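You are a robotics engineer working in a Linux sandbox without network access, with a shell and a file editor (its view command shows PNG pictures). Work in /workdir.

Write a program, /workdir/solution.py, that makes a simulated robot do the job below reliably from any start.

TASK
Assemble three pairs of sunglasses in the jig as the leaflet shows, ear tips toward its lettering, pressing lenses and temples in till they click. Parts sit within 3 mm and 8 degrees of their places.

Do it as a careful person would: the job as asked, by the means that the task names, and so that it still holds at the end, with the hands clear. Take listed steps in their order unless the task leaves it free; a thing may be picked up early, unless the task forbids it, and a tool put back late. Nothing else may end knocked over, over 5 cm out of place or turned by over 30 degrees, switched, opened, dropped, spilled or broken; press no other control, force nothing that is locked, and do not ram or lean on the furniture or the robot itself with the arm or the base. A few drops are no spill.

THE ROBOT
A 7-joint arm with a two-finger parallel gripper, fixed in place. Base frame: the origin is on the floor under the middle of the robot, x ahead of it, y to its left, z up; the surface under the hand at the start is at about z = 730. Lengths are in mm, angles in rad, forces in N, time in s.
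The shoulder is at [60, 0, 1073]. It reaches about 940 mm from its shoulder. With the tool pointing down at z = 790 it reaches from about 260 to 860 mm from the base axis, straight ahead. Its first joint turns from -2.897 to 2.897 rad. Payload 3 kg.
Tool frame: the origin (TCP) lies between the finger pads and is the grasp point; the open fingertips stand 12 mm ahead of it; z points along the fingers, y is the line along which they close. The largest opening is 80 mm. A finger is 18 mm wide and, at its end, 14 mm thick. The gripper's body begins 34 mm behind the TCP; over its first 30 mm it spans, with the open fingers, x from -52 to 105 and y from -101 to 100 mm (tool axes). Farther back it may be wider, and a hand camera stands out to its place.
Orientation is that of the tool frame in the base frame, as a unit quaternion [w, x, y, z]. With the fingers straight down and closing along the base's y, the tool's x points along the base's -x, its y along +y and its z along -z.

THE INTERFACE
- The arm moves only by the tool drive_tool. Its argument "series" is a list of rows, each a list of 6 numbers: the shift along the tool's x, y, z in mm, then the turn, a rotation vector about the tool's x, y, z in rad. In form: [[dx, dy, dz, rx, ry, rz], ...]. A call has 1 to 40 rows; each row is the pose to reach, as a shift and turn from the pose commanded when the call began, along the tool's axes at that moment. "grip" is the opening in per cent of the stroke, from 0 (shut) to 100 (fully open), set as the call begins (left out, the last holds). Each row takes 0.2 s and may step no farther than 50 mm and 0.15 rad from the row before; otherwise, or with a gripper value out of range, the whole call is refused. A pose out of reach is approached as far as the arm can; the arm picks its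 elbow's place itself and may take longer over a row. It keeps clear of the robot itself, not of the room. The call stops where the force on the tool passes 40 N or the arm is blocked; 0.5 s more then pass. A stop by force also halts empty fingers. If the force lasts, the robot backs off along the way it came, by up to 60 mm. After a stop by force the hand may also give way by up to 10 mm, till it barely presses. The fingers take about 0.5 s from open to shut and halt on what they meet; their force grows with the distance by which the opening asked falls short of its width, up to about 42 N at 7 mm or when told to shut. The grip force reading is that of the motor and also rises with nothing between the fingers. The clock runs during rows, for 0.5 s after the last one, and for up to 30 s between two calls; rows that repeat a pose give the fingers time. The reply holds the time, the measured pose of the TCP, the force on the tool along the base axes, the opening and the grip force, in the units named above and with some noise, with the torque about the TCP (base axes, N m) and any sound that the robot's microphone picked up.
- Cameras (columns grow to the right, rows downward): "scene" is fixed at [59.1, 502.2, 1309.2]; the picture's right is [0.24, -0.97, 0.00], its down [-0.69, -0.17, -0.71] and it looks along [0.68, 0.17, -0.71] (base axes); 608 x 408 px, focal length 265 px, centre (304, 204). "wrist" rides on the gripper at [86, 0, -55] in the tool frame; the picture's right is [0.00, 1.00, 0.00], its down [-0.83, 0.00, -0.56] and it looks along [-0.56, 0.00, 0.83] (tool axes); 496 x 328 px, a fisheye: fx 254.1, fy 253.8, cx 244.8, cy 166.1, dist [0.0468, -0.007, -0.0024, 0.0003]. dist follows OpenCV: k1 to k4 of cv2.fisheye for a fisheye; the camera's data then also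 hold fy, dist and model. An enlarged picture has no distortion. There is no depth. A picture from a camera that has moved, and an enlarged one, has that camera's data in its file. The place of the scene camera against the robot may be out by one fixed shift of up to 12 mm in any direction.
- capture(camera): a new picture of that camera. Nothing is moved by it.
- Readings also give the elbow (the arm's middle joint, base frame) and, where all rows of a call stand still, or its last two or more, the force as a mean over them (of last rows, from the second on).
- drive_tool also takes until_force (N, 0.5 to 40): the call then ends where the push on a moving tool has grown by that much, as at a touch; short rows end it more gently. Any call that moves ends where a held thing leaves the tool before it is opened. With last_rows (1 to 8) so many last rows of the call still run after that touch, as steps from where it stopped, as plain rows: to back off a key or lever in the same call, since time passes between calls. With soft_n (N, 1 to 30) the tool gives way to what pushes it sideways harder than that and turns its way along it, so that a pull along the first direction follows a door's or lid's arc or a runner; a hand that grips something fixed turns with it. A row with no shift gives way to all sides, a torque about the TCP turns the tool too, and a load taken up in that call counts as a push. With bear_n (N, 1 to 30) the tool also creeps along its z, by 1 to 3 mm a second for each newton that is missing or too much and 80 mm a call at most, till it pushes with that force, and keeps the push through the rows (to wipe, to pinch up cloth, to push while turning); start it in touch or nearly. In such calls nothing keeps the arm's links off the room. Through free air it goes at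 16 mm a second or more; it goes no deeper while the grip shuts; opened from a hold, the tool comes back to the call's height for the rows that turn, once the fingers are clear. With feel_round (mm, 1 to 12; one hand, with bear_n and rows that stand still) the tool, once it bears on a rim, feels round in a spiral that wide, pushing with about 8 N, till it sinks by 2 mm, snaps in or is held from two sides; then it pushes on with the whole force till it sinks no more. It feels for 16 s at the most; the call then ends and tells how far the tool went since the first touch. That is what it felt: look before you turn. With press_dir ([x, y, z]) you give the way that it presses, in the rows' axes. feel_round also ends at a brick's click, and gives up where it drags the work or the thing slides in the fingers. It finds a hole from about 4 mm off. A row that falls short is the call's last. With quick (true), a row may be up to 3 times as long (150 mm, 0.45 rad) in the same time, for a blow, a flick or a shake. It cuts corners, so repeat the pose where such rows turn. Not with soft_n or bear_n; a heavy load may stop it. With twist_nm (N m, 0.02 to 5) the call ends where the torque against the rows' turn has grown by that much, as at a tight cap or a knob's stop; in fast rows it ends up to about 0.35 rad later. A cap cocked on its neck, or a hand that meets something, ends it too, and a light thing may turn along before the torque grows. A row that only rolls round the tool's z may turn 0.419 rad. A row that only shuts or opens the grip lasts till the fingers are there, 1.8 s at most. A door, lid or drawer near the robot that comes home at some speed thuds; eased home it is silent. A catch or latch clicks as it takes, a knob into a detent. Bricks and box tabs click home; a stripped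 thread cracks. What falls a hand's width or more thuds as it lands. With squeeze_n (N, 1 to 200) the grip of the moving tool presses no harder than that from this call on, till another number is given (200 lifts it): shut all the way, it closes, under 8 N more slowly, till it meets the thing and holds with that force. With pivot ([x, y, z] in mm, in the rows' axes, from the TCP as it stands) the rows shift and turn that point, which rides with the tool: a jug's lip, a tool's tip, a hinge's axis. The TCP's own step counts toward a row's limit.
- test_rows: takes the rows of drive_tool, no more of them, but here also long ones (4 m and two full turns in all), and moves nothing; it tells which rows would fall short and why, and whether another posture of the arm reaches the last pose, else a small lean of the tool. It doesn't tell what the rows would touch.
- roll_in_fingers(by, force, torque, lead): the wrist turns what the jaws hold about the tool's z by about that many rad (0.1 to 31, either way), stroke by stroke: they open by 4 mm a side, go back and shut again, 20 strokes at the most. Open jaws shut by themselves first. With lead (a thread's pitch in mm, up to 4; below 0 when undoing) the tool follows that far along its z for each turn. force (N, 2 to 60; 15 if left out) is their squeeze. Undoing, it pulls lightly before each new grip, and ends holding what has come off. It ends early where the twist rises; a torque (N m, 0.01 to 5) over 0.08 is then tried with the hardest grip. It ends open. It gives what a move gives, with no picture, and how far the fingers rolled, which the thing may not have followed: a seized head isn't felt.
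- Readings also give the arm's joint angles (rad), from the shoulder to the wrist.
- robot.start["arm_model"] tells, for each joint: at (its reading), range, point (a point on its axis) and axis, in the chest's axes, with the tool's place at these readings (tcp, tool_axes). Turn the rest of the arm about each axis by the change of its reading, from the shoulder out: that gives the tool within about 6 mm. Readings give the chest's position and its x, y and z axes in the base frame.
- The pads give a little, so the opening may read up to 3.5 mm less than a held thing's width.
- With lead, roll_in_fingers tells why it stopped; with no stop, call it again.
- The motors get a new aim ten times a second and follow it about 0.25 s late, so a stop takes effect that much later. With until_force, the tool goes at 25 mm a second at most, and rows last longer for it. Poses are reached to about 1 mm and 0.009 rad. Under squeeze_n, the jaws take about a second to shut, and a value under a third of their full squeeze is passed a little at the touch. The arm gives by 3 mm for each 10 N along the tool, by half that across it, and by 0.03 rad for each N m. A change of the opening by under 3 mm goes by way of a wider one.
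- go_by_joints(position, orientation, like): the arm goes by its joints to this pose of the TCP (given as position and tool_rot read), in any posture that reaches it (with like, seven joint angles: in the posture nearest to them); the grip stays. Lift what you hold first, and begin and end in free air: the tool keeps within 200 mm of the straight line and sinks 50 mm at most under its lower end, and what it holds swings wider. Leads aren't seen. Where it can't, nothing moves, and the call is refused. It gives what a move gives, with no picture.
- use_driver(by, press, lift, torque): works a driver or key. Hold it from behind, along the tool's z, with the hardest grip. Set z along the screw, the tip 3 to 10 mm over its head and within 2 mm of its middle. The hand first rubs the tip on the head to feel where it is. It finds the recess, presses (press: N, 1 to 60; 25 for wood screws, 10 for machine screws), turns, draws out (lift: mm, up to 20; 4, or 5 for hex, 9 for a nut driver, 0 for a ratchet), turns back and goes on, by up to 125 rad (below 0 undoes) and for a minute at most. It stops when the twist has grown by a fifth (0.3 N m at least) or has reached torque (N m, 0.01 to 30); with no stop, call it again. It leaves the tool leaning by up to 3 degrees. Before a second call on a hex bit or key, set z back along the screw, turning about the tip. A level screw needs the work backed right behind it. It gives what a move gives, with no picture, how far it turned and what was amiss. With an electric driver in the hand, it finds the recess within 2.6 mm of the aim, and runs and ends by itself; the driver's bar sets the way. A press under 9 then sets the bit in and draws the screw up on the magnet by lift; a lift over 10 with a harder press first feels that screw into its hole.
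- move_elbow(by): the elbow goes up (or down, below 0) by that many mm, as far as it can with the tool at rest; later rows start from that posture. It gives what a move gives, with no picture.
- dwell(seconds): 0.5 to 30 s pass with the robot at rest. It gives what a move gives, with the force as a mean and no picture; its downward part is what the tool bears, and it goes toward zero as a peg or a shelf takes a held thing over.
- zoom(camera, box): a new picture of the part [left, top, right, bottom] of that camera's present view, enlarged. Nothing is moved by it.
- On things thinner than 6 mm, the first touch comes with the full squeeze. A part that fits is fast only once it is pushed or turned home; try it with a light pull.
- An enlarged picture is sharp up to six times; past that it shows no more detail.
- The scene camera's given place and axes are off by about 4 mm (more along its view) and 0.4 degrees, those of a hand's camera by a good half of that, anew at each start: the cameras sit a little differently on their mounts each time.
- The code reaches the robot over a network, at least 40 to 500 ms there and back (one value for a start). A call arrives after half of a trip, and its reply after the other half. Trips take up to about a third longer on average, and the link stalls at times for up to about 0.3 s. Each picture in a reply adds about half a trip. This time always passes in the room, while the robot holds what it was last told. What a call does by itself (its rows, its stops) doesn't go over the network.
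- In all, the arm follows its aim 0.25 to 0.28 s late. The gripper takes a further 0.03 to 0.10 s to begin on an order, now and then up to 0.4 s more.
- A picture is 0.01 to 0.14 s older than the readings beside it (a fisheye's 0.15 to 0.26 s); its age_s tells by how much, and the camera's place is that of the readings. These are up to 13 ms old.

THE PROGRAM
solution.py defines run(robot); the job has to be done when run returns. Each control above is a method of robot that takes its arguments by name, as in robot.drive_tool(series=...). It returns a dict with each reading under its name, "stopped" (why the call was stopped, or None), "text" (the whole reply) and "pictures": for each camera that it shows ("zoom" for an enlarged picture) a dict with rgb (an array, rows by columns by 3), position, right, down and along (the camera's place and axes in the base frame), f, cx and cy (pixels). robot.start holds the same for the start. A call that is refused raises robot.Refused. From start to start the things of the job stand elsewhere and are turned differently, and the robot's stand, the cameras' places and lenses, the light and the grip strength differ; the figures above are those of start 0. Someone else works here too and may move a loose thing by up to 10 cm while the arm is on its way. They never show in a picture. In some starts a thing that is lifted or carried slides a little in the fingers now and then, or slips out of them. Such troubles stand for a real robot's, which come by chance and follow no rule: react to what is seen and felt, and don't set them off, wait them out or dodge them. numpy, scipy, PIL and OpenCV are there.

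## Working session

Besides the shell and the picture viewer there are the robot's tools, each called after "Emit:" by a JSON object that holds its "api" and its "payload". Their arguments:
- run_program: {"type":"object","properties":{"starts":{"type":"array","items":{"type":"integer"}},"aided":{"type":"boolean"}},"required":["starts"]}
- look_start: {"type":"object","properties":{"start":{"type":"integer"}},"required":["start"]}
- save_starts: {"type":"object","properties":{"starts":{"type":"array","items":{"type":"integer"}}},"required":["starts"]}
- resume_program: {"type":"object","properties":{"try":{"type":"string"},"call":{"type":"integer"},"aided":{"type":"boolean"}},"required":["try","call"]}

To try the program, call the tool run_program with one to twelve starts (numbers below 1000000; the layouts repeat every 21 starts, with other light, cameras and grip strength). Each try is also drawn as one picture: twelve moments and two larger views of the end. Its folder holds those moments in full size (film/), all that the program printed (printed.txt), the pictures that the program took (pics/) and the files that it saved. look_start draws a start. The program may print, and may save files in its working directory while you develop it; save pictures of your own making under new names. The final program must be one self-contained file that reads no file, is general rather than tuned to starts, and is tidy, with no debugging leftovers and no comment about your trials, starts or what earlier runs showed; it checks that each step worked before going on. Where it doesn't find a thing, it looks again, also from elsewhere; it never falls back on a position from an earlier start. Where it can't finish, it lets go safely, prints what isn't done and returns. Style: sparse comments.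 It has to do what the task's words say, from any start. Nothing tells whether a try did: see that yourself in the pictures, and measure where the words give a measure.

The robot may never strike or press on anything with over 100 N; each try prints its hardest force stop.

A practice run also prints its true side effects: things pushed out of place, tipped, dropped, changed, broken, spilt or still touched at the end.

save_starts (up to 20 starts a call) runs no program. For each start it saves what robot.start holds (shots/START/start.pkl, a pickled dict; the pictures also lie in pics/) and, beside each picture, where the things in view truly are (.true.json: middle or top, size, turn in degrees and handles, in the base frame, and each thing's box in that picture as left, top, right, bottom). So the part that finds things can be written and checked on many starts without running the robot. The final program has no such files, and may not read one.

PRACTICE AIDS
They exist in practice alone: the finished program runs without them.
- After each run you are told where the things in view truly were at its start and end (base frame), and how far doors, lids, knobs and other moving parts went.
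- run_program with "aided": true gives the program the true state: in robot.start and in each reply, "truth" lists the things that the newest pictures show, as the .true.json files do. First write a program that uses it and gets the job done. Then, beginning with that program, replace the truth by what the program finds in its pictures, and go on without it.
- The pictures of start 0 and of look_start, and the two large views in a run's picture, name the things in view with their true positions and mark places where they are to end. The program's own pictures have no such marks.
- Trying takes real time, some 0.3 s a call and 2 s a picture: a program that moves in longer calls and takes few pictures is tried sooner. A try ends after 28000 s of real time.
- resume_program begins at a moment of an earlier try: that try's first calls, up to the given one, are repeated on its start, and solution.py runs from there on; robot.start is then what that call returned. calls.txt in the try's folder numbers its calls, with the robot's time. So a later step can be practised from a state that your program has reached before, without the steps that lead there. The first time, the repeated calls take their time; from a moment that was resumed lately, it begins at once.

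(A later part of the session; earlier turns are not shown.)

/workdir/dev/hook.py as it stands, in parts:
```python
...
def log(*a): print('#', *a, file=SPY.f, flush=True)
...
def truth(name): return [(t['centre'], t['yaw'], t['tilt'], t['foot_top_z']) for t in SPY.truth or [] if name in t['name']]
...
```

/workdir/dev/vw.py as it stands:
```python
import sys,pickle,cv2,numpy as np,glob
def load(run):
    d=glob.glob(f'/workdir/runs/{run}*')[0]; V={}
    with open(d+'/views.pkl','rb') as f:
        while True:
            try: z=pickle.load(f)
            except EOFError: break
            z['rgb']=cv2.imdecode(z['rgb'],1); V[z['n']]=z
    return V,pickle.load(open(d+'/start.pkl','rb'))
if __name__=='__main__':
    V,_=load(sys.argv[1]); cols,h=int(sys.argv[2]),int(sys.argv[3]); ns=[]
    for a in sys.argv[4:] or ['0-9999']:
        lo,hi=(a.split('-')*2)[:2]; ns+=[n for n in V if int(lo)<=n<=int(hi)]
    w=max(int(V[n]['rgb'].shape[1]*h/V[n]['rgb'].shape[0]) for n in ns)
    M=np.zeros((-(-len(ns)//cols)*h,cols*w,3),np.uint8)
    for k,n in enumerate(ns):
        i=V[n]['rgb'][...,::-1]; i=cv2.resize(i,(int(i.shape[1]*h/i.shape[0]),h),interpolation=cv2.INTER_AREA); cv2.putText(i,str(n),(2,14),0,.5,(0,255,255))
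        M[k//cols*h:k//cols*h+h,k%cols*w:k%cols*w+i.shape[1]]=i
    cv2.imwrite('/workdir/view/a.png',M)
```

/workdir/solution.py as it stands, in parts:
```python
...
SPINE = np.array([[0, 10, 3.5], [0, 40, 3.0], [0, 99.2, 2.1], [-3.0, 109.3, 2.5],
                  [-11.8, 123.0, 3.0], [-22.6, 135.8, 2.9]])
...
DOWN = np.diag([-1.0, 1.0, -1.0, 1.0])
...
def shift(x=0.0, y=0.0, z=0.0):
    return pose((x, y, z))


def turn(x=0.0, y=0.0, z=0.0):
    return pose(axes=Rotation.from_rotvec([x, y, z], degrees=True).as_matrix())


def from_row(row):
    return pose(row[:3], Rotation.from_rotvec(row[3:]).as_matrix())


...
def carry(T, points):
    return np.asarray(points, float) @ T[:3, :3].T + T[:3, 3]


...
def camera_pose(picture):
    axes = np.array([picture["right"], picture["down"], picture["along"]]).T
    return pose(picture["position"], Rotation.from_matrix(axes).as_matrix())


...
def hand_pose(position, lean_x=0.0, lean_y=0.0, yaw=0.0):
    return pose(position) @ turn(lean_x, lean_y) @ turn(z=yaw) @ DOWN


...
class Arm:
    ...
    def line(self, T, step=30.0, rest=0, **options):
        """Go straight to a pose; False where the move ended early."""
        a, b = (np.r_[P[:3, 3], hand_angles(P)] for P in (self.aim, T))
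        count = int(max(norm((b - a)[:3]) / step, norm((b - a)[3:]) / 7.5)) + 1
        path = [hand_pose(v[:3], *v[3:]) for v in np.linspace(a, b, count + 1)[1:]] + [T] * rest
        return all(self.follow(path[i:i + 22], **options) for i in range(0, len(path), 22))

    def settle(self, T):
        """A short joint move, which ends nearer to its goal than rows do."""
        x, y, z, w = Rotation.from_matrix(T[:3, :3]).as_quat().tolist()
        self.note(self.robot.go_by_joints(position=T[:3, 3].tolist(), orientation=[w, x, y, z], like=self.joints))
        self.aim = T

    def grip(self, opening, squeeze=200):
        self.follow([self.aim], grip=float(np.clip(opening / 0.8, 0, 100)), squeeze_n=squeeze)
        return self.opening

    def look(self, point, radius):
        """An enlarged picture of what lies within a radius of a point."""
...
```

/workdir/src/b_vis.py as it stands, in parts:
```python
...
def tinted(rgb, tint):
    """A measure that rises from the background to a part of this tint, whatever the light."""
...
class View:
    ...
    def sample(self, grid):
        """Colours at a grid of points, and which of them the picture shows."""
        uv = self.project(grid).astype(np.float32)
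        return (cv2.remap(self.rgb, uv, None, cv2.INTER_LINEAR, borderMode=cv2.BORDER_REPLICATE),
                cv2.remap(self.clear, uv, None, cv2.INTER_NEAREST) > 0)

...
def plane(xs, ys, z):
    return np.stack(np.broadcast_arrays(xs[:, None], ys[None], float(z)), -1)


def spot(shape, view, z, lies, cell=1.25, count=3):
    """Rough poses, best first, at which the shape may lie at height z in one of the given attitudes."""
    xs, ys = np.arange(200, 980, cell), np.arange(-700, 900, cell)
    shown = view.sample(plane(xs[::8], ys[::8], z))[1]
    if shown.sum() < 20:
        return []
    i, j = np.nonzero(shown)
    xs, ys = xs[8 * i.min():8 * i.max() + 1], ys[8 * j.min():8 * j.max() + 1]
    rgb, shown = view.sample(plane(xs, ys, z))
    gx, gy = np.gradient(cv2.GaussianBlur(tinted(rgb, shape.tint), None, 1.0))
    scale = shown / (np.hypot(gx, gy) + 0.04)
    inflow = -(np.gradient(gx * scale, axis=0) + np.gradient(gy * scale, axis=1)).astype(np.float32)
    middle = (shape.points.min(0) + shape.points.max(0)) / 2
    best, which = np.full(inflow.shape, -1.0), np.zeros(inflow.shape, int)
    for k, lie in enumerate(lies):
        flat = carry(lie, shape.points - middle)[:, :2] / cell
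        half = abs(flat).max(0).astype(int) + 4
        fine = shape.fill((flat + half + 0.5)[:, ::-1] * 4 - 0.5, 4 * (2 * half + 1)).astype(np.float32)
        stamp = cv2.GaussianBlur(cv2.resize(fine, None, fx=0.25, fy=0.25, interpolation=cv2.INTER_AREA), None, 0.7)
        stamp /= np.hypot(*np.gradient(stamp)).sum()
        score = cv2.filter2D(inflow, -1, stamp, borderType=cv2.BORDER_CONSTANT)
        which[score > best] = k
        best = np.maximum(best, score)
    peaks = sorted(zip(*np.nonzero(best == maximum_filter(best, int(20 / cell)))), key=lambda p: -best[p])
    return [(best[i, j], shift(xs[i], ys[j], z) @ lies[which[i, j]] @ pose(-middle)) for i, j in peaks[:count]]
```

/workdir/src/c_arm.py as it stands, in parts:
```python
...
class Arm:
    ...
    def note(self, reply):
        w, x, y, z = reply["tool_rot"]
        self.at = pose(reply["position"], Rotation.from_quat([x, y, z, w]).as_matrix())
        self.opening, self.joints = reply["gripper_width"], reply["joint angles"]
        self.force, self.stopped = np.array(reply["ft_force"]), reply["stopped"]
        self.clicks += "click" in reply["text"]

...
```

```bash
cd /workdir; grep -v zoom runs/009_start0/trace.txt | cut -c1-330
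```

```text
1 drive [-0.5, 257.3, -73.8, 9] {'grip': 25} -> [419.0, 540.6, 1149.5] F [-0.5, 0.4, 0.2] w 19.9 0.0 t 2.4 
3 drive [0.0, 0.0, 0.0, 11] {'grip': 25} -> [420.0, 539.9, 1150.2] F [-0.2, 0.2, 0.5] w 19.9 0.0 t 5.8 
5 drive [125.7, -33.1, 347.2, 13] {'grip': 50} -> [453.9, 412.3, 803.5] F [0.1, -0.3, -0.3] w 39.7 0.1 t 9.6 
# frame ([453.26, 414.64, 730.03], [-47.97, -0.01, -0.01]) 0.8368928616333431
7 drive [-0.4, 0.1, 48.0, 2]  -> [453.8, 413.0, 756.7] F [0.6, -0.5, -0.4] w 39.7 0.1 t 11.1 
8 go_by [453.3, 414.6, 750.8]  -> [453.7, 414.7, 751.5] F [1.0, -1.0, 0.5] w 39.7 0.0 t 12.1 
9 go_by [453.3, 414.6, 742.8]  -> [453.7, 414.8, 743.0] F [-0.1, -0.4, 0.1] w 39.7 0.0 t 13.1 
11 drive [-0.0, -0.0, 0.0, 1] {'grip': 0.0, 'squeeze_n': 20} -> [453.5, 414.6, 742.8] F [-0.3, 0.5, 0.6] w 26.9 19.7 t 15.2 ['mean force: [0.18, 0.01, 0.16]']
# gripped ([453.22, 414.31, 730.2], [-47.93, -0.06, -0.06]) 0.8533449988700336 ([-0.02, -0.49, 12.34], [-90.12, 0.02, -179.95])
13 drive [0.0, -0.0, -45.0, 5]  -> [453.3, 415.4, 787.9] F [-1.4, -0.6, -0.3] w 26.9 19.7 t 17.4 
# lifted ([453.13, 415.71, 775.46], [-48.05, -0.14, -0.15]) 0.8923967264944137 ([-0.07, -0.4, 12.32], [-89.99, 0.13, 180.0]) [([453.0, 416.0, 782.0], -48.0, 0, [775.0, 788.0])]
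15 drive [-27.3, -279.4, -1.5, 10]  -> [660.9, 224.6, 788.7] F [-0.2, -1.2, 0.6] w 26.9 20.3 t 20.5 
16 drive [0.0, -0.1, 25.0, 1]  -> [660.7, 226.2, 762.8] F [-0.2, 0.6, 0.6] w 26.9 20.2 t 21.5 
17 go_by [660.5, 225.4, 761.3]  -> [660.5, 224.8, 760.8] F [0.0, -0.1, -0.2] w 26.9 20.5 t 22.4 
# over ([660.2, 225.07, 748.53], [-90.08, 0.03, 0.11]) 0.876338337410188 ([-0.02, -0.4, 12.3], [-89.97, 0.17, 179.96]) [([660.0, 225.0, 755.0], -90.0, 0, [748.0, 762.0])]
19 go_by [660.6, 225.4, 761.3]  -> [660.4, 224.9, 761.0] F [-0.7, 0.6, 0.3] w 26.9 20.1 t 23.7 
20 drive [0.0, -0.0, 8.5, 6] {'until_force': 3, 'soft_n': 30} -> [660.2, 225.1, 756.2] F [-0.1, -0.4, 0.4] w 26.9 19.7 t 25.5 ["stopped in row 6: the force on the tool changed by as much as was asked; the commanded pose now lies on the row's line, as far along as the tool got"]
21 drive [-0.0, 0.0, -0.0, 1] {'grip': 50.0, 'squeeze_n': 200} -> [660.2, 225.2, 756.2] F [0.0, -0.3, -0.6] w 39.9 0.0 t 26.6 ['mean force: [-0.19, -0.25, 0.27]']
22 drive [-0.5, 0.5, -58.1, 2]  -> [661.8, 226.5, 815.7] F [0.2, -1.7, 0.2] w 39.9 0.0 t 27.7 
# placed ([0.07, -0.64, 0.56], [0.07, -0.09, -0.81]) 0.9561031783686623 [([660.0, 225.0, 748.0], -90.0, 0, [742.0, 755.0])]
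24 drive [87.1, 40.4, -0.9, 13] {'grip': 55.8} -> [573.6, 267.2, 816.1] F [0.0, -0.2, 0.1] w 44.7 0.0 t 31.7 
# lens ([573.67, 266.42, 752.05], [-90.58, 0.02, -0.0]) 0.805664036210137
26 drive [-0.7, -0.3, 39.9, 2]  -> [573.8, 265.9, 776.3] F [0.7, -0.4, 0.1] w 44.7 0.1 t 33.1 
27 go_by [573.7, 266.4, 771.4]  -> [573.4, 266.6, 771.7] F [1.1, 0.3, 1.0] w 44.7 0.1 t 34.1 
28 go_by [573.7, 266.4, 765.4]  -> [573.3, 266.6, 765.4] F [0.3, 0.2, -0.3] w 44.7 0.0 t 35.0 
29 drive [0.0, 0.0, 0.0, 1] {'grip': 0.0, 'squeeze_n': 15} -> [573.3, 266.6, 765.6] F [0.0, -0.1, -0.2] w 33.8 12.3 t 36.7 ['mean force: [0.13, 0.05, 0.12]']
30 drive [-0.0, 0.0, -20.0, 3]  -> [574.3, 265.0, 786.4] F [-0.4, -0.1, -0.1] w 33.8 12.3 t 38.2 
31 drive [5.9, -86.1, -0.2, 3]  -> [659.4, 257.2, 787.2] F [0.4, -0.2, -0.4] w 33.8 12.3 t 39.5 
32 drive [-0.0, -0.2, 19.0, 1]  -> [659.0, 257.4, 768.6] F [0.0, 0.7, 0.2] w 33.8 12.9 t 40.5 
33 go_by [659.8, 259.6, 763.6]  -> [660.0, 259.8, 764.0] F [1.0, 1.1, -0.3] w 33.8 12.8 t 41.5 
# lens in hand ([0.61, 0.14, 0.95], [0.83, -0.14, -0.51]) 0.995715967416785
35 go_by [659.5, 260.2, 762.6]  -> [659.9, 259.8, 762.2] F [1.1, -0.6, -0.7] w 33.8 12.7 t 42.7 
36 drive [0.0, -0.0, 8.0, 9] {'until_force': 3, 'soft_n': 30} -> [660.0, 260.8, 759.2] F [-0.3, -0.2, 0.7] w 33.8 12.5 t 45.0 ["stopped in row 8: the force on the tool changed by as much as was asked; the commanded pose now lies on the row's line, as far along as the tool got"]
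# down ([-0.55, 0.44, 2.6], [-0.06, -0.11, -0.1])
38 drive [-0.0, -0.0, 0.0, 1] {'grip': 52.2, 'squeeze_n': 200} -> [660.0, 260.8, 759.2] F [0.0, -0.4, 0.1] w 41.5 0.0 t 46.4 ['mean force: [-0.34, -0.01, 0.43]']
39 drive [0.0, 0.1, -25.0, 1]  -> [660.6, 262.3, 784.1] F [-0.3, -0.7, -0.9] w 41.5 0.0 t 47.5 
# lens laid ([-0.54, -0.35, 2.44], [0.29, 0.18, 1.01]) 0.9849947665852691 [([660.0, 260.0, 747.0], -90.0, 0, [745.0, 750.0]), ([576.0, 26.0, 754.0], -89.0, 0, [752.0, 756.0])]
41 drive [0.0, -0.0, 0.0, 1] {'grip': 0.0, 'squeeze_n': 200} -> [660.6, 262.1, 785.1] F [-0.5, 0.2, -0.5] w 0.0 32.2 t 48.9 ['mean force: [0.14, 0.09, 0.08]']
42 drive [1.3, -0.3, 19.2, 1]  -> [660.3, 261.4, 764.9] F [0.0, -0.2, 0.5] w 0.0 33.1 t 49.9 
43 go_by [660.2, 259.5, 763.0]  -> [660.5, 259.8, 763.2] F [-0.4, 0.4, 1.2] w 0.0 32.1 t 50.8 
44 drive [-0.0, -0.0, 3.0, 6]  -> [659.5, 259.8, 760.8] F [0.2, 0.1, 1.8] w 0.0 32.3 t 52.8 ['mean force: [-0.18, -0.38, 2.19]', 'heard: snap']
45 drive [-0.0, -0.0, 2.0, 5]  -> [659.6, 259.8, 760.7] F [-1.8, -1.0, 6.7] w 0.0 32.6 t 54.5 ['mean force: [-1.57, -0.83, 6.85]']
46 drive [-0.0, -0.0, 2.0, 5]  -> [659.8, 259.9, 760.7] F [-2.7, -0.6, 8.9] w 0.0 32.3 t 56.3 ['mean force: [-3.15, -1.25, 8.59]']
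47 drive [-0.0, -0.0, 2.0, 5]  -> [659.8, 260.0, 760.6] F [-4.8, -3.3, 13.5] w 0.0 32.6 t 58.0 ['mean force: [-5.14, -2.42, 13.09]']
48 drive [-0.0, -0.0, 2.0, 5]  -> [659.8, 260.0, 760.6] F [-8.4, -4.2, 20.3] w 0.0 32.5 t 59.8 ['mean force: [-8.37, -3.37, 19.14]']
49 drive [0.1, 0.8, -58.0, 2]  -> [659.5, 263.5, 810.7] F [0.4, 0.7, -1.0] w 0.0 32.3 t 60.9 
50 drive [0.0, 0.0, 0.0, 1] {'grip': 75.0, 'squeeze_n': 200} -> [660.0, 263.5, 811.1] F [-1.2, 0.1, -0.3] w 60.1 0.1 t 62.2 ['mean force: [-0.03, -0.2, -0.06]']
# lens pressed ([-0.1, 0.01, 0.67], [0.55, 0.54, 1.02]) 0.9813771982080574 [([660.0, 260.0, 746.0], -90.0, 0, [744.0, 748.0]), ([576.0, 26.0, 754.0], -89.0, 0, [752.0, 756.0])]
52 drive [233.6, 84.5, -3.7, 12] {'grip': 75.8} -> [574.6, 23.1, 815.6] F [-0.4, 0.5, -0.7] w 60.1 0.0 t 65.8 
# lens ([575.95, 26.11, 752.09], [-89.31, 0.0, 0.05]) 0.9876482203922615
54 drive [0.1, 0.3, 39.9, 2]  -> [574.8, 23.2, 776.4] F [0.1, 0.0, 0.8] w 60.1 0.1 t 67.3 
55 go_by [575.9, 26.1, 771.4]  -> [575.8, 26.5, 771.5] F [0.1, -0.5, 0.6] w 60.1 0.0 t 68.3 
56 go_by [575.9, 26.1, 765.4]  -> [576.2, 26.5, 765.7] F [0.4, 0.4, -0.4] w 60.1 0.0 t 69.3 
57 drive [0.0, 0.0, 0.0, 1] {'grip': 0.0, 'squeeze_n': 15} -> [576.1, 26.6, 765.6] F [-0.3, 0.2, 0.7] w 49.1 12.2 t 71.1 ['mean force: [0.29, 0.03, -0.09]']
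58 drive [-0.0, 0.0, -20.0, 3]  -> [575.1, 26.2, 784.8] F [-0.1, -0.7, -0.3] w 49.1 12.2 t 72.4 
59 drive [-86.4, 163.8, -0.2, 7]  -> [660.3, 191.5, 785.5] F [0.3, -0.2, 0.3] w 49.1 12.7 t 74.5 
60 drive [-0.3, 0.1, 19.0, 1]  -> [659.9, 191.6, 766.8] F [-2.0, -0.4, 2.9] w 49.1 11.6 t 75.5 
61 go_by [660.4, 190.9, 763.6]  -> [660.0, 191.5, 766.7] F [-3.6, 1.1, 7.6] w 49.4 11.6 t 77.0 
# lens in hand ([0.03, -0.28, 1.02], [-0.16, 0.13, -0.23]) 0.9994557635262882
63 go_by [660.6, 191.0, 762.6]  -> [659.8, 191.5, 766.5] F [-4.0, 0.6, 8.0] w 49.4 12.4 t 78.2 
64 drive [-0.1, 0.1, 8.0, 9] {'until_force': 3, 'soft_n': 30} -> [659.7, 191.6, 766.6] F [-0.8, 0.0, 0.1] w 49.4 12.5 t 79.3 ["stopped in row 2: the force on the tool changed by as much as was asked; the commanded pose now lies on the row's line, as far along as the tool got"]
# down ([-0.43, -1.03, 10.0], [-0.34, -0.69, 0.06])
66 drive [0.0, 0.0, 0.0, 1] {'grip': 71.4, 'squeeze_n': 200} -> [659.8, 191.4, 766.6] F [0.5, -0.7, 0.1] w 57.3 0.6 t 80.7 ['mean force: [0.07, 0.07, 0.46]']
67 drive [0.3, -0.5, -25.0, 1]  -> [661.1, 193.4, 791.1] F [0.7, 0.0, 0.4] w 57.3 0.1 t 81.7 
# lens laid ([0.67, -0.04, 1.93], [0.92, 0.86, 1.22]) 0.9407628489315839 [([660.0, 259.0, 746.0], -90.0, 0, [744.0, 748.0]), ([660.0, 190.0, 747.0], -91.0, 0, [745.0, 750.0])]
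69 drive [0.0, 0.0, 0.0, 1] {'grip': 0.0, 'squeeze_n': 200} -> [661.2, 193.3, 791.1] F [0.2, 1.2, 1.0] w 0.1 32.2 t 83.3 ['mean force: [-0.13, -0.11, 0.06]']
70 drive [-0.9, -0.6, 26.5, 1]  -> [661.6, 192.8, 765.2] F [0.6, 0.4, 0.6] w 0.1 32.2 t 84.2 
71 go_by [660.2, 190.5, 763.1]  -> [660.1, 190.9, 763.0] F [0.2, 0.7, -0.2] w 0.1 32.5 t 85.2 
72 drive [-0.0, 0.0, 3.0, 6]  -> [660.4, 191.0, 761.7] F [0.5, -0.3, 2.6] w 0.1 32.7 t 87.1 ['mean force: [-0.26, 0.3, 2.19]']
73 drive [-0.0, 0.0, 2.0, 5]  -> [660.3, 190.8, 760.5] F [-2.8, -0.6, 7.0] w 0.1 32.6 t 88.9 ['mean force: [-2.78, 0.12, 6.69]', 'heard: snap']
74 drive [-0.0, 0.0, 2.0, 5]  -> [660.3, 190.8, 760.5] F [-4.0, -1.5, 10.6] w 0.1 32.1 t 90.7 ['mean force: [-4.58, -0.81, 11.36]']
75 drive [-0.0, 0.0, 2.0, 5]  -> [660.3, 190.8, 760.4] F [-7.6, -0.3, 14.7] w 0.1 32.4 t 92.4 ['mean force: [-7.24, -0.36, 15.64]']
76 drive [-0.0, 0.0, 2.0, 5]  -> [660.3, 190.8, 760.4] F [-9.4, -0.5, 20.0] w 0.1 32.2 t 94.2 ['mean force: [-8.73, -0.85, 19.45]']
77 drive [0.8, -0.1, -58.0, 2]  -> [661.5, 188.5, 808.1] F [-0.3, -0.7, -0.6] w 0.1 32.5 t 95.5 
78 drive [0.0, 0.0, 0.0, 1] {'grip': 75.0, 'squeeze_n': 200} -> [661.5, 188.8, 808.2] F [-0.7, -0.3, -0.1] w 59.9 0.1 t 97.0 ['mean force: [0.06, -0.04, 0.0]']
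# lens pressed ([0.25, -0.3, 0.64], [1.07, 1.01, 0.36]) 0.9821323323411639 [([660.0, 259.0, 746.0], -90.0, 0, [744.0, 748.0]), ([660.0, 190.0, 746.0], -90.0, 0, [744.0, 748.0])]
80 drive [-38.3, 4.3, -100.4, 4] {'grip': 20} -> [700.1, 193.2, 909.4] F [0.2, 0.4, 0.4] w 16.3 0.1 t 98.9 
81 drive [-104.2, 0.0, 41.7, 4]  -> [812.4, 192.7, 895.7] F [-0.2, -0.7, -0.1] w 16.3 0.1 t 100.4 
82 drive [0.0, 0.0, 47.0, 5] {'until_force': 3} -> [825.1, 194.4, 851.6] F [-0.5, 1.3, 0.9] w 16.3 0.1 t 103.0 
83 go_by [825.9, 195.0, 848.8]  -> [825.9, 195.2, 848.9] F [-1.1, 0.2, -0.2] w 16.3 0.2 t 104.0 
85 drive [0.0, 0.0, 0.0, 1] {'grip': 0.0, 'squeeze_n': 200} -> [825.9, 195.2, 848.9] F [0.2, -0.2, 0.8] w 3.3 42.1 t 105.4 ['mean force: [0.24, -0.12, -0.02]']
86 drive [-14.5, 0.0, -47.9, 7] {'soft_n': 3} -> [825.5, 194.9, 898.6] F [-0.6, -0.3, 0.3] w 3.3 42.1 t 107.6 
87 drive [151.6, -38.4, -51.9, 6]  -> [664.7, 157.0, 905.2] F [0.1, 0.2, 0.2] w 3.3 42.2 t 109.5 
88 drive [6.6, 0.0, 26.2, 1]  -> [664.4, 156.6, 875.8] F [-1.1, 0.1, 0.3] w 3.3 42.3 t 110.4 
89 go_by [665.8, 156.6, 874.7]  -> [665.9, 156.8, 874.8] F [-0.3, 1.1, 1.2] w 3.3 41.9 t 111.4 
# temple ([669.43, 156.35, 760.63], [-89.9, -0.13, -0.75]) [([823.0, 315.0, 804.0], -90.0, 2, [735.0, 873.0]), ([661.0, 157.0, 830.0], -90.0, 1, [762.0, 899.0])]
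# cpu 0.9500620929999999 wall 118.29502725601196
```

```bash
cd /workdir; python3 dev/vw.py 009 4 400 10 12 34 37 84 90 91 92; cp view/a.png view/b.png; python3 dev/vw.py 009 2 450 2 4
```

```text
(no output)
```

View /workdir/view/b.png

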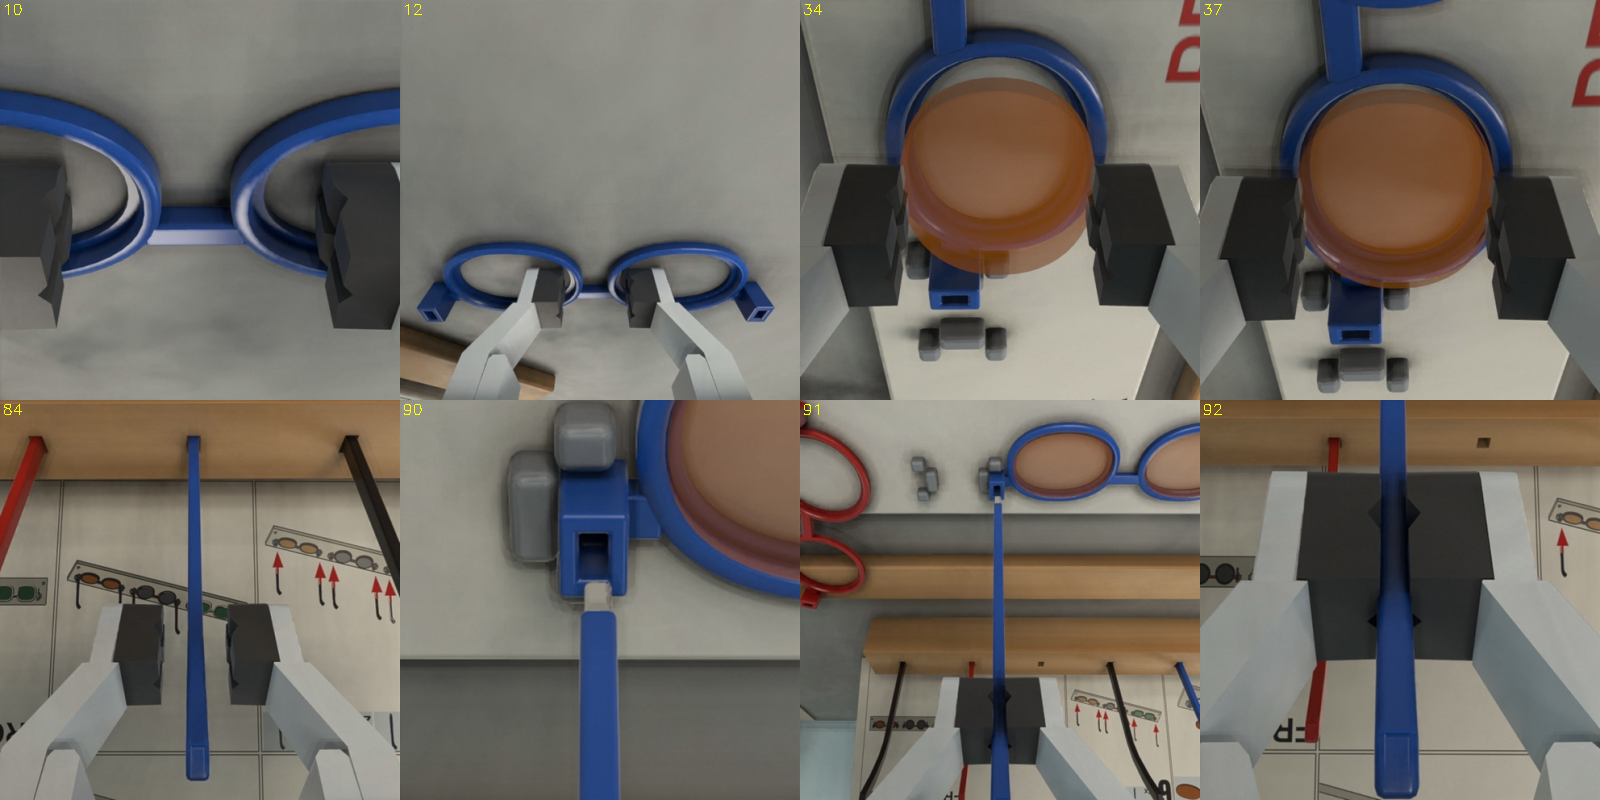

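View /workdir/view/a.png

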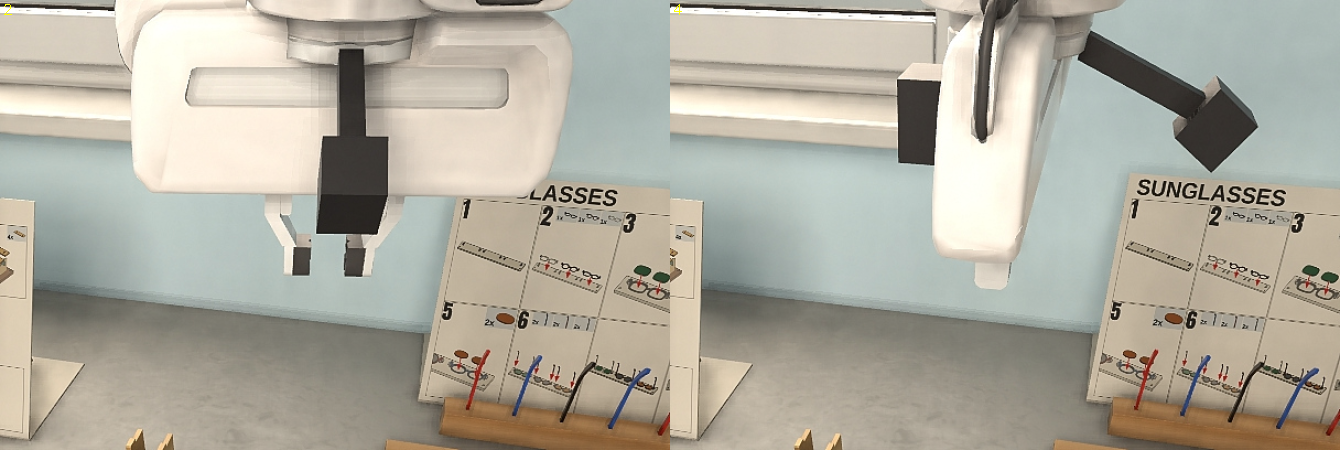

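```bash
cd /workdir
cat > dev/exp2.py <<'E'
def run(robot):
    robot.start=robot.capture(camera='wrist')|{k:v for k,v in robot.dwell(seconds=0.5).items() if k!='pictures'}
    A=Arm(robot); A.mount.error=from_row(np.array([-0.72,1.75,2.5,0.0047,-0.0028,0.002]))
    T=A.at.copy(); T[:3,3]=[665.8,156.5,871]
    A.line(shift(z=40)@T)
    Q=hand_pose((330,560,1130),0,-15,100); A.line(shift(z=150)@T); A.line(Q)
    c=robot.capture(camera='scene')['pictures']['scene']
    for dz,h in((-55,70),(-105,34)):
        q=carry(inv(camera_pose(c)),carry(A.at@inv(T),T[:3,3]+[0,0,dz])); u=np.array([c['cx'],c['cy']])+c['f']*q[:2]/q[2]
        robot.zoom(camera='scene',box=[float(u[0]-h*1.5),float(u[1]-h),float(u[0]+h*1.5),float(u[1]+h)])
    A.line(shift(z=150)@T);A.line(shift(z=20)@T); A.line(shift(z=4)@T)
    for dx,dy in((2.2,0),(-2.2,0),(0,1.8),(0,-1.8),(1.5,0),(-1.5,0),(0,1.1),(0,-1.1),(.8,0),(-.8,0),(0,.5),(0,0)):
        A.settle(shift(dx,dy,0)@T)
        A.line(shift(dx,dy,-5)@T,step=1,until_force=2.5,soft_n=30)
        A.line(shift(z=5)@A.aim,soft_n=30)
    A.settle(T); A.look([669.3,156.3,760],15)
    A.line(shift(z=-14)@T,step=1,until_force=3,soft_n=30); A.look([669.3,156.3,760],15)
    for i in range(5): A.line(shift(z=-1.5)@A.aim,rest=2,soft_n=30); log(truth('blue tem'))
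    A.look([669.3,156.3,760],15)
    A.line(shift(z=8)@A.at,step=1,until_force=30,soft_n=30)
    A.grip(14); A.line(A.aim@shift(z=-50),step=10); log(truth('blue'))
E
cat src/[abc]*.py dev/exp2.py dev/hook.py > solution.py
```

```text
(no output)
```

Emit:
{"api": "resume_program", "payload": {"try": "runs/009_start0", "call": 89, "aided": true}}

```text
start 0: the program ran to its end; ended at 191 s after 60 calls; force stops 0; side effects: none; picture: runs/010_start0/film.png
truly, at the start (base frame, mm): black frame front middle [680.0, 454.0, 748.0], turned 130.0 degrees; red frame front middle [701.0, 49.0, 750.0], turned 162.0 degrees; blue frame front middle [453.0, 415.0, 736.0], turned -48.0 degrees; square sun lens middle [573.0, 346.0, 754.0], turned -89.0 degrees; square sun lens middle [575.0, 106.0, 754.0], turned -89.0 degrees; round sun lens middle [572.0, 426.0, 754.0], turned -89.0 degrees; round sun lens middle [574.0, 186.0, 754.0], turned -89.0 degrees; oval sun lens middle [574.0, 266.0, 754.0], turned -89.0 degrees; oval sun lens middle [576.0, 26.0, 754.0], turned -89.0 degrees; black temple middle [823.0, 255.0, 804.0], turned -90.0 degrees; black temple middle [823.0, 75.0, 804.0], turned -90.0 degrees; red temple middle [823.0, 375.0, 804.0], turned -90.0 degrees; red temple middle [823.0, 135.0, 804.0], turned -90.0 degrees; blue temple middle [823.0, 315.0, 804.0], turned -90.0 degrees; blue temple middle [823.0, 195.0, 804.0], turned -90.0 degrees; lens board middle [574.0, 226.0, 741.0], turned -89.0 degrees
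truly, at the end (base frame, mm): black frame front middle [680.0, 454.0, 748.0], turned 130.0 degrees; red frame front middle [701.0, 49.0, 750.0], turned 162.0 degrees; blue frame front middle [660.0, 225.0, 748.0], turned -90.0 degrees; square sun lens middle [573.0, 346.0, 754.0], turned -89.0 degrees; square sun lens middle [575.0, 106.0, 754.0], turned -89.0 degrees; round sun lens middle [572.0, 426.0, 754.0], turned -89.0 degrees; round sun lens middle [574.0, 186.0, 754.0], turned -89.0 degrees; oval sun lens middle [660.0, 260.0, 746.0], turned -90.0 degrees; oval sun lens middle [660.0, 191.0, 746.0], turned -91.0 degrees; black temple middle [823.0, 255.0, 804.0], turned -90.0 degrees; black temple middle [823.0, 75.0, 804.0], turned -90.0 degrees; red temple middle [823.0, 375.0, 804.0], turned -90.0 degrees; red temple middle [823.0, 135.0, 804.0], turned -90.0 degrees; blue temple middle [823.0, 315.0, 804.0], turned -90.0 degrees; blue temple middle [658.0, 157.0, 817.0], turned -90.0 degrees; lens board middle [574.0, 226.0, 741.0], turned -89.0 degrees
```

```bash
cd /workdir; sed -i 's/t'"'"', r\[.clock.\], ex or/t'"'"', r["clock"], [e[:45] for e in ex if not e.startswith("mean f")] or/' dev/hook.py; grep -v zoom runs/010*/trace.txt | sed "s/{.*}//; s/: the force on.*//; s/ w .* t [0-9.]*//" | cut -c1-200 | awk 'NR>7 && !(/-4.8, 1\]/)'; python3 dev/vw.py 010 3 340
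```

```text
12 go_by [668.0, 156.5, 871.0]  -> [667.9, 156.3, 870.6] F [0.6, -0.1, 0.6] 
13 drive [1.2, 0.0, 4.8, 6]  -> [668.1, 156.5, 868.2] F [-0.1, 0.5, 0.3] ["stopped in row 6
15 go_by [663.6, 156.5, 871.0]  -> [663.3, 156.3, 871.3] F [-0.8, 0.9, -1.3] 
16 drive [1.2, 0.0, 4.8, 6]  -> [663.6, 155.9, 866.1] F [-0.1, 0.1, -1.0] 
18 go_by [665.8, 158.3, 871.0]  -> [665.9, 158.1, 871.0] F [0.5, 0.5, 0.3] 
19 drive [1.2, 0.0, 4.8, 6]  -> [666.0, 158.1, 868.2] F [-0.1, -0.3, 0.6] ["stopped in row 6
21 go_by [665.8, 154.7, 871.0]  -> [665.7, 154.9, 870.8] F [-0.4, 0.9, 0.1] 
22 drive [1.2, 0.0, 4.8, 6]  -> [665.9, 154.9, 868.2] F [0.3, -0.7, 1.5] ["stopped in row 6
24 go_by [667.3, 156.5, 871.0]  -> [667.6, 156.2, 870.9] F [0.3, 0.0, 0.1] 
25 drive [1.2, 0.0, 4.8, 6]  -> [667.8, 156.3, 868.1] F [1.3, -0.1, 0.7] ["stopped in row 6
27 go_by [664.3, 156.5, 871.0]  -> [664.7, 156.6, 871.4] F [0.2, 1.0, 0.5] 
28 drive [1.2, 0.0, 4.8, 6]  -> [663.9, 156.5, 865.9] F [-0.1, 0.6, -0.2] 
30 go_by [665.8, 157.6, 871.0]  -> [665.8, 158.0, 871.1] F [-0.1, 0.0, -0.8] 
31 drive [1.2, 0.0, 4.8, 6]  -> [665.8, 157.7, 868.4] F [-0.5, -0.4, -0.4] ["stopped in row 6
33 go_by [665.8, 155.4, 871.0]  -> [665.4, 155.7, 870.5] F [-0.4, -0.1, -0.1] 
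34 drive [1.2, 0.0, 4.8, 6]  -> [665.8, 155.6, 868.1] F [-0.3, 0.2, 0.0] ["stopped in row 6
36 go_by [666.6, 156.5, 871.0]  -> [666.6, 156.6, 870.9] F [0.3, 0.3, -0.6] 
37 drive [1.2, 0.0, 4.8, 6]  -> [667.0, 156.3, 868.1] F [0.6, -0.2, 0.8] ["stopped in row 6
39 go_by [665.0, 156.5, 871.0]  -> [665.3, 156.9, 871.2] F [0.0, 0.1, -0.5] 
40 drive [1.2, 0.0, 4.8, 6]  -> [665.6, 156.8, 865.7] F [0.0, -0.2, -0.1] 
42 go_by [665.8, 157.0, 871.0]  -> [666.3, 156.6, 871.2] F [0.7, -0.1, 0.0] 
43 drive [1.2, 0.0, 4.8, 6]  -> [666.3, 156.7, 868.2] F [-0.4, -0.6, 1.3] ["stopped in row 6
45 go_by [665.8, 156.5, 871.0]  -> [665.4, 156.3, 871.2] F [0.1, 0.2, 0.4] 
46 drive [1.2, 0.0, 4.8, 6]  -> [665.6, 156.4, 867.0] F [-0.9, 0.6, -0.3] ["stopped in row 6
48 go_by [665.8, 156.5, 871.0]  -> [665.7, 156.4, 871.1] F [-0.7, -1.0, 0.4] 
50 drive [3.4, 0.0, 13.6, 15]  -> [665.7, 156.4, 866.6] F [-0.2, 0.4, -0.7] ["stopped in row 7
52 drive [0.4, 0.0, 1.5, 3]  -> [665.6, 156.3, 866.1] F [-0.2, -0.3, 0.3] ['mean force: [-0.12, 0.45, 0.08]']
# [([823.0, 315.0, 804.0], -90.0, 2, [735.0, 873.0]), ([661.0, 156.0, 821.0], -90.0, 1, [753.0, 890.0])]
53 drive [0.4, 0.0, 1.5, 3]  -> [665.5, 156.4, 863.6] F [-0.2, -1.1, 0.0] ['mean force: [-0.21, -0.09, -0.03]']
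# [([823.0, 315.0, 804.0], -90.0, 2, [735.0, 873.0]), ([660.0, 156.0, 819.0], -90.0, 1, [750.0, 888.0])]
54 drive [0.4, 0.0, 1.5, 3]  -> [665.5, 156.5, 862.6] F [-1.1, -0.7, 1.0] ['mean force: [0.09, 0.23, 0.19]']
# [([823.0, 315.0, 804.0], -90.0, 2, [735.0, 873.0]), ([660.0, 156.0, 818.0], -90.0, 1, [749.0, 887.0])]
55 drive [0.4, 0.0, 1.5, 3]  -> [665.5, 156.6, 862.2] F [-0.7, 0.6, 1.5] ['mean force: [-0.42, 0.17, 1.9]']
# [([823.0, 315.0, 804.0], -90.0, 2, [735.0, 873.0]), ([660.0, 156.0, 818.0], -90.0, 1, [749.0, 886.0])]
56 drive [0.4, 0.0, 1.5, 3]  -> [665.3, 156.5, 861.4] F [-1.0, -0.9, 5.7] ['mean force: [-1.4, -0.45, 4.64]', 'heard: snap']
# [([823.0, 315.0, 804.0], -90.0, 2, [735.0, 873.0]), ([660.0, 156.0, 817.0], -90.0, 1, [748.0, 886.0])]
58 drive [-2.1, 0.1, -10.1, 11]  -> [665.4, 156.3, 869.5] F [0.4, -0.2, -0.5] 
59 drive [0.0, -0.0, 0.0, 1]  -> [665.5, 156.3, 869.5] F [-0.2, -0.5, 0.0] ['mean force: [-0.04, 0.17, -0.29]']
60 drive [0.0, -0.0, -50.0, 6]  -> [653.2, 155.6, 918.0] F [0.8, 0.0, -0.1] 
# [([660.0, 225.0, 748.0], -90.0, 0, [742.0, 755.0]), ([823.0, 315.0, 804.0], -90.0, 2, [735.0, 873.0]), ([658.0, 157.0, 817.0], -90.0, 0, [748.0, 885.0])]
# cpu 0.239789174 wall 88.63825845718384
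```

View /workdir/view/a.png

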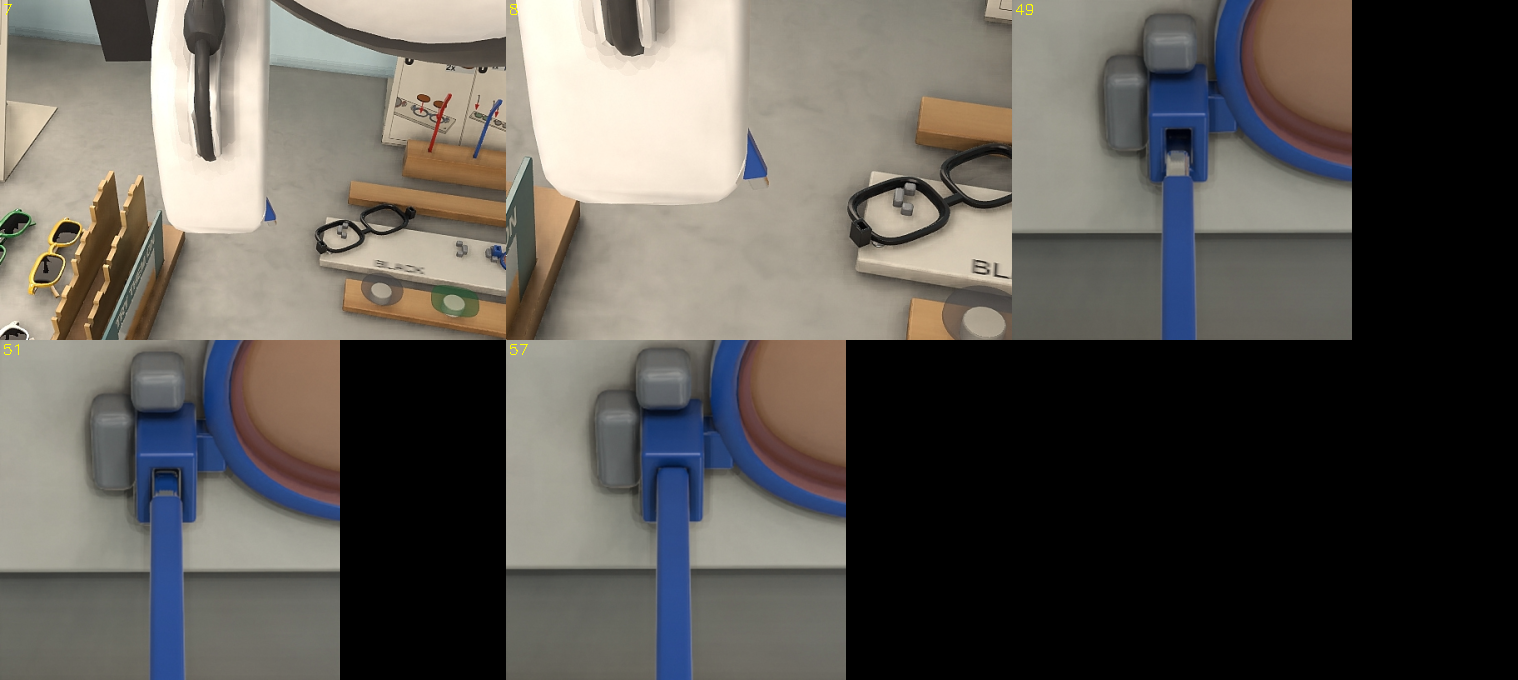

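```bash
cd /workdir
python3 - <<'E'
s=open('src/b_vis.py').read()
a=s.index("def spot("); b=s.index("    middle = (shape.points.min(0)")
s=s[:a]+'''def spot(shape, views, z, lies, cell=1.25, count=3):
    """Rough poses, best first, at which the shape may lie at height z in one of the given attitudes."""
    xs, ys = np.arange(200, 980, cell), np.arange(-800, 800, cell)
    i, j = np.nonzero(np.any([v.sample(plane(xs[::8], ys[::8], z))[1] for v in views], 0))
    if len(i) < 20:
        return []
    xs, ys = xs[8 * i.min():8 * i.max() + 2], ys[8 * j.min():8 * j.max() + 2]
    flow, seen = 0, 0
    for view in views:
        rgb, shown = view.sample(plane(xs, ys, z))
        slope = np.array(np.gradient(cv2.GaussianBlur(tinted(rgb, shape.tint), None, 1.0)))
        flow, seen = flow + slope * shown / (norm(slope, axis=0) + 0.04), seen + shown
    flow /= np.maximum(seen, 1)
    inflow = -(np.gradient(flow[0], axis=0) + np.gradient(flow[1], axis=1)).astype(np.float32)
'''+s[b:]
open('src/b_vis.py','w').write(s)
s=open('src/c_arm.py').read()
s=s.replace('''self.clicks += "click" in reply["text"]''','''self.clicks += any(word in str(reply.get("heard")) for word in ("snap", "click"))''')
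open('src/c_arm.py','w').write(s)
E
cat > dev/exp3.py <<'E'
def run(robot):
    robot.start=robot.capture(camera='wrist')|{k:v for k,v in robot.dwell(seconds=0.5).items() if k!='pictures'}
    A=Arm(robot); A.mount.error=from_row(np.array([-0.72,1.75,2.5,0.0047,-0.0028,0.002]))
    A.line(shift(z=30)@A.at,grip=100)
    for yaw,d in((90,110),(45,110),(0,110),(-45,110),(-80,110)):
        A.line(shift(665,156,900)@turn(z=yaw)@shift(-d+20)@turn(y=-20)@DOWN,rest=2)
        A.look([663,156,850],42); A.look([669,156,785],42)
    A.line(hand_pose((600,225,920)))
    for yaw,p in((0,20),(0,-20),(-70,0)):
        A.line(shift(660,240,915)@turn(z=yaw)@shift(p*3-40)@turn(y=p)@DOWN,rest=2)
        A.look([660,260,745],42)
E
cat src/[abc]*.py dev/exp3.py dev/hook.py > solution.py
```

```text
(no output)
```

Emit:
{"api": "resume_program", "payload": {"try": "runs/010_start0", "call": 149, "aided": true}}

```text
start 0: the program ran to its end; ended at 223 s after 25 calls; force stops 0; side effects: none; picture: runs/011_start0/film.png
truly, at the start (base frame, mm): black frame front middle [680.0, 454.0, 748.0], turned 130.0 degrees; red frame front middle [701.0, 49.0, 750.0], turned 162.0 degrees; blue frame front middle [453.0, 415.0, 736.0], turned -48.0 degrees; square sun lens middle [573.0, 346.0, 754.0], turned -89.0 degrees; square sun lens middle [575.0, 106.0, 754.0], turned -89.0 degrees; round sun lens middle [572.0, 426.0, 754.0], turned -89.0 degrees; round sun lens middle [574.0, 186.0, 754.0], turned -89.0 degrees; oval sun lens middle [574.0, 266.0, 754.0], turned -89.0 degrees; oval sun lens middle [576.0, 26.0, 754.0], turned -89.0 degrees; black temple middle [823.0, 255.0, 804.0], turned -90.0 degrees; black temple middle [823.0, 75.0, 804.0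], turned -90.0 degrees; red temple middle [823.0, 375.0, 804.0], turned -90.0 degrees; red temple middle [823.0, 135.0, 804.0], turned -90.0 degrees; blue temple middle [823.0, 315.0, 804.0], turned -90.0 degrees; blue temple middle [823.0, 195.0, 804.0], turned -90.0 degrees; lens board middle [574.0, 226.0, 741.0], turned -89.0 degrees
truly, at the end (base frame, mm): black frame front middle [680.0, 454.0, 748.0], turned 130.0 degrees; red frame front middle [701.0, 49.0, 750.0], turned 162.0 degrees; blue frame front middle [660.0, 225.0, 748.0], turned -90.0 degrees; square sun lens middle [573.0, 346.0, 754.0], turned -89.0 degrees; square sun lens middle [575.0, 106.0, 754.0], turned -89.0 degrees; round sun lens middle [572.0, 426.0, 754.0], turned -89.0 degrees; round sun lens middle [574.0, 186.0, 754.0], turned -89.0 degrees; oval sun lens middle [660.0, 259.0, 746.0], turned -90.0 degrees; oval sun lens middle [660.0, 190.0, 746.0], turned -90.0 degrees; black temple middle [823.0, 255.0, 804.0], turned -90.0 degrees; black temple middle [823.0, 75.0, 804.0], turned -90.0 degrees; red temple middle [823.0, 375.0, 804.0], turned -90.0 degrees; red temple middle [823.0, 135.0, 804.0], turned -90.0 degrees; blue temple middle [823.0, 315.0, 804.0], turned -90.0 degrees; blue temple middle [658.0, 156.0, 817.0], turned -90.0 degrees; lens board middle [574.0, 226.0, 741.0], turned -89.0 degrees
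```

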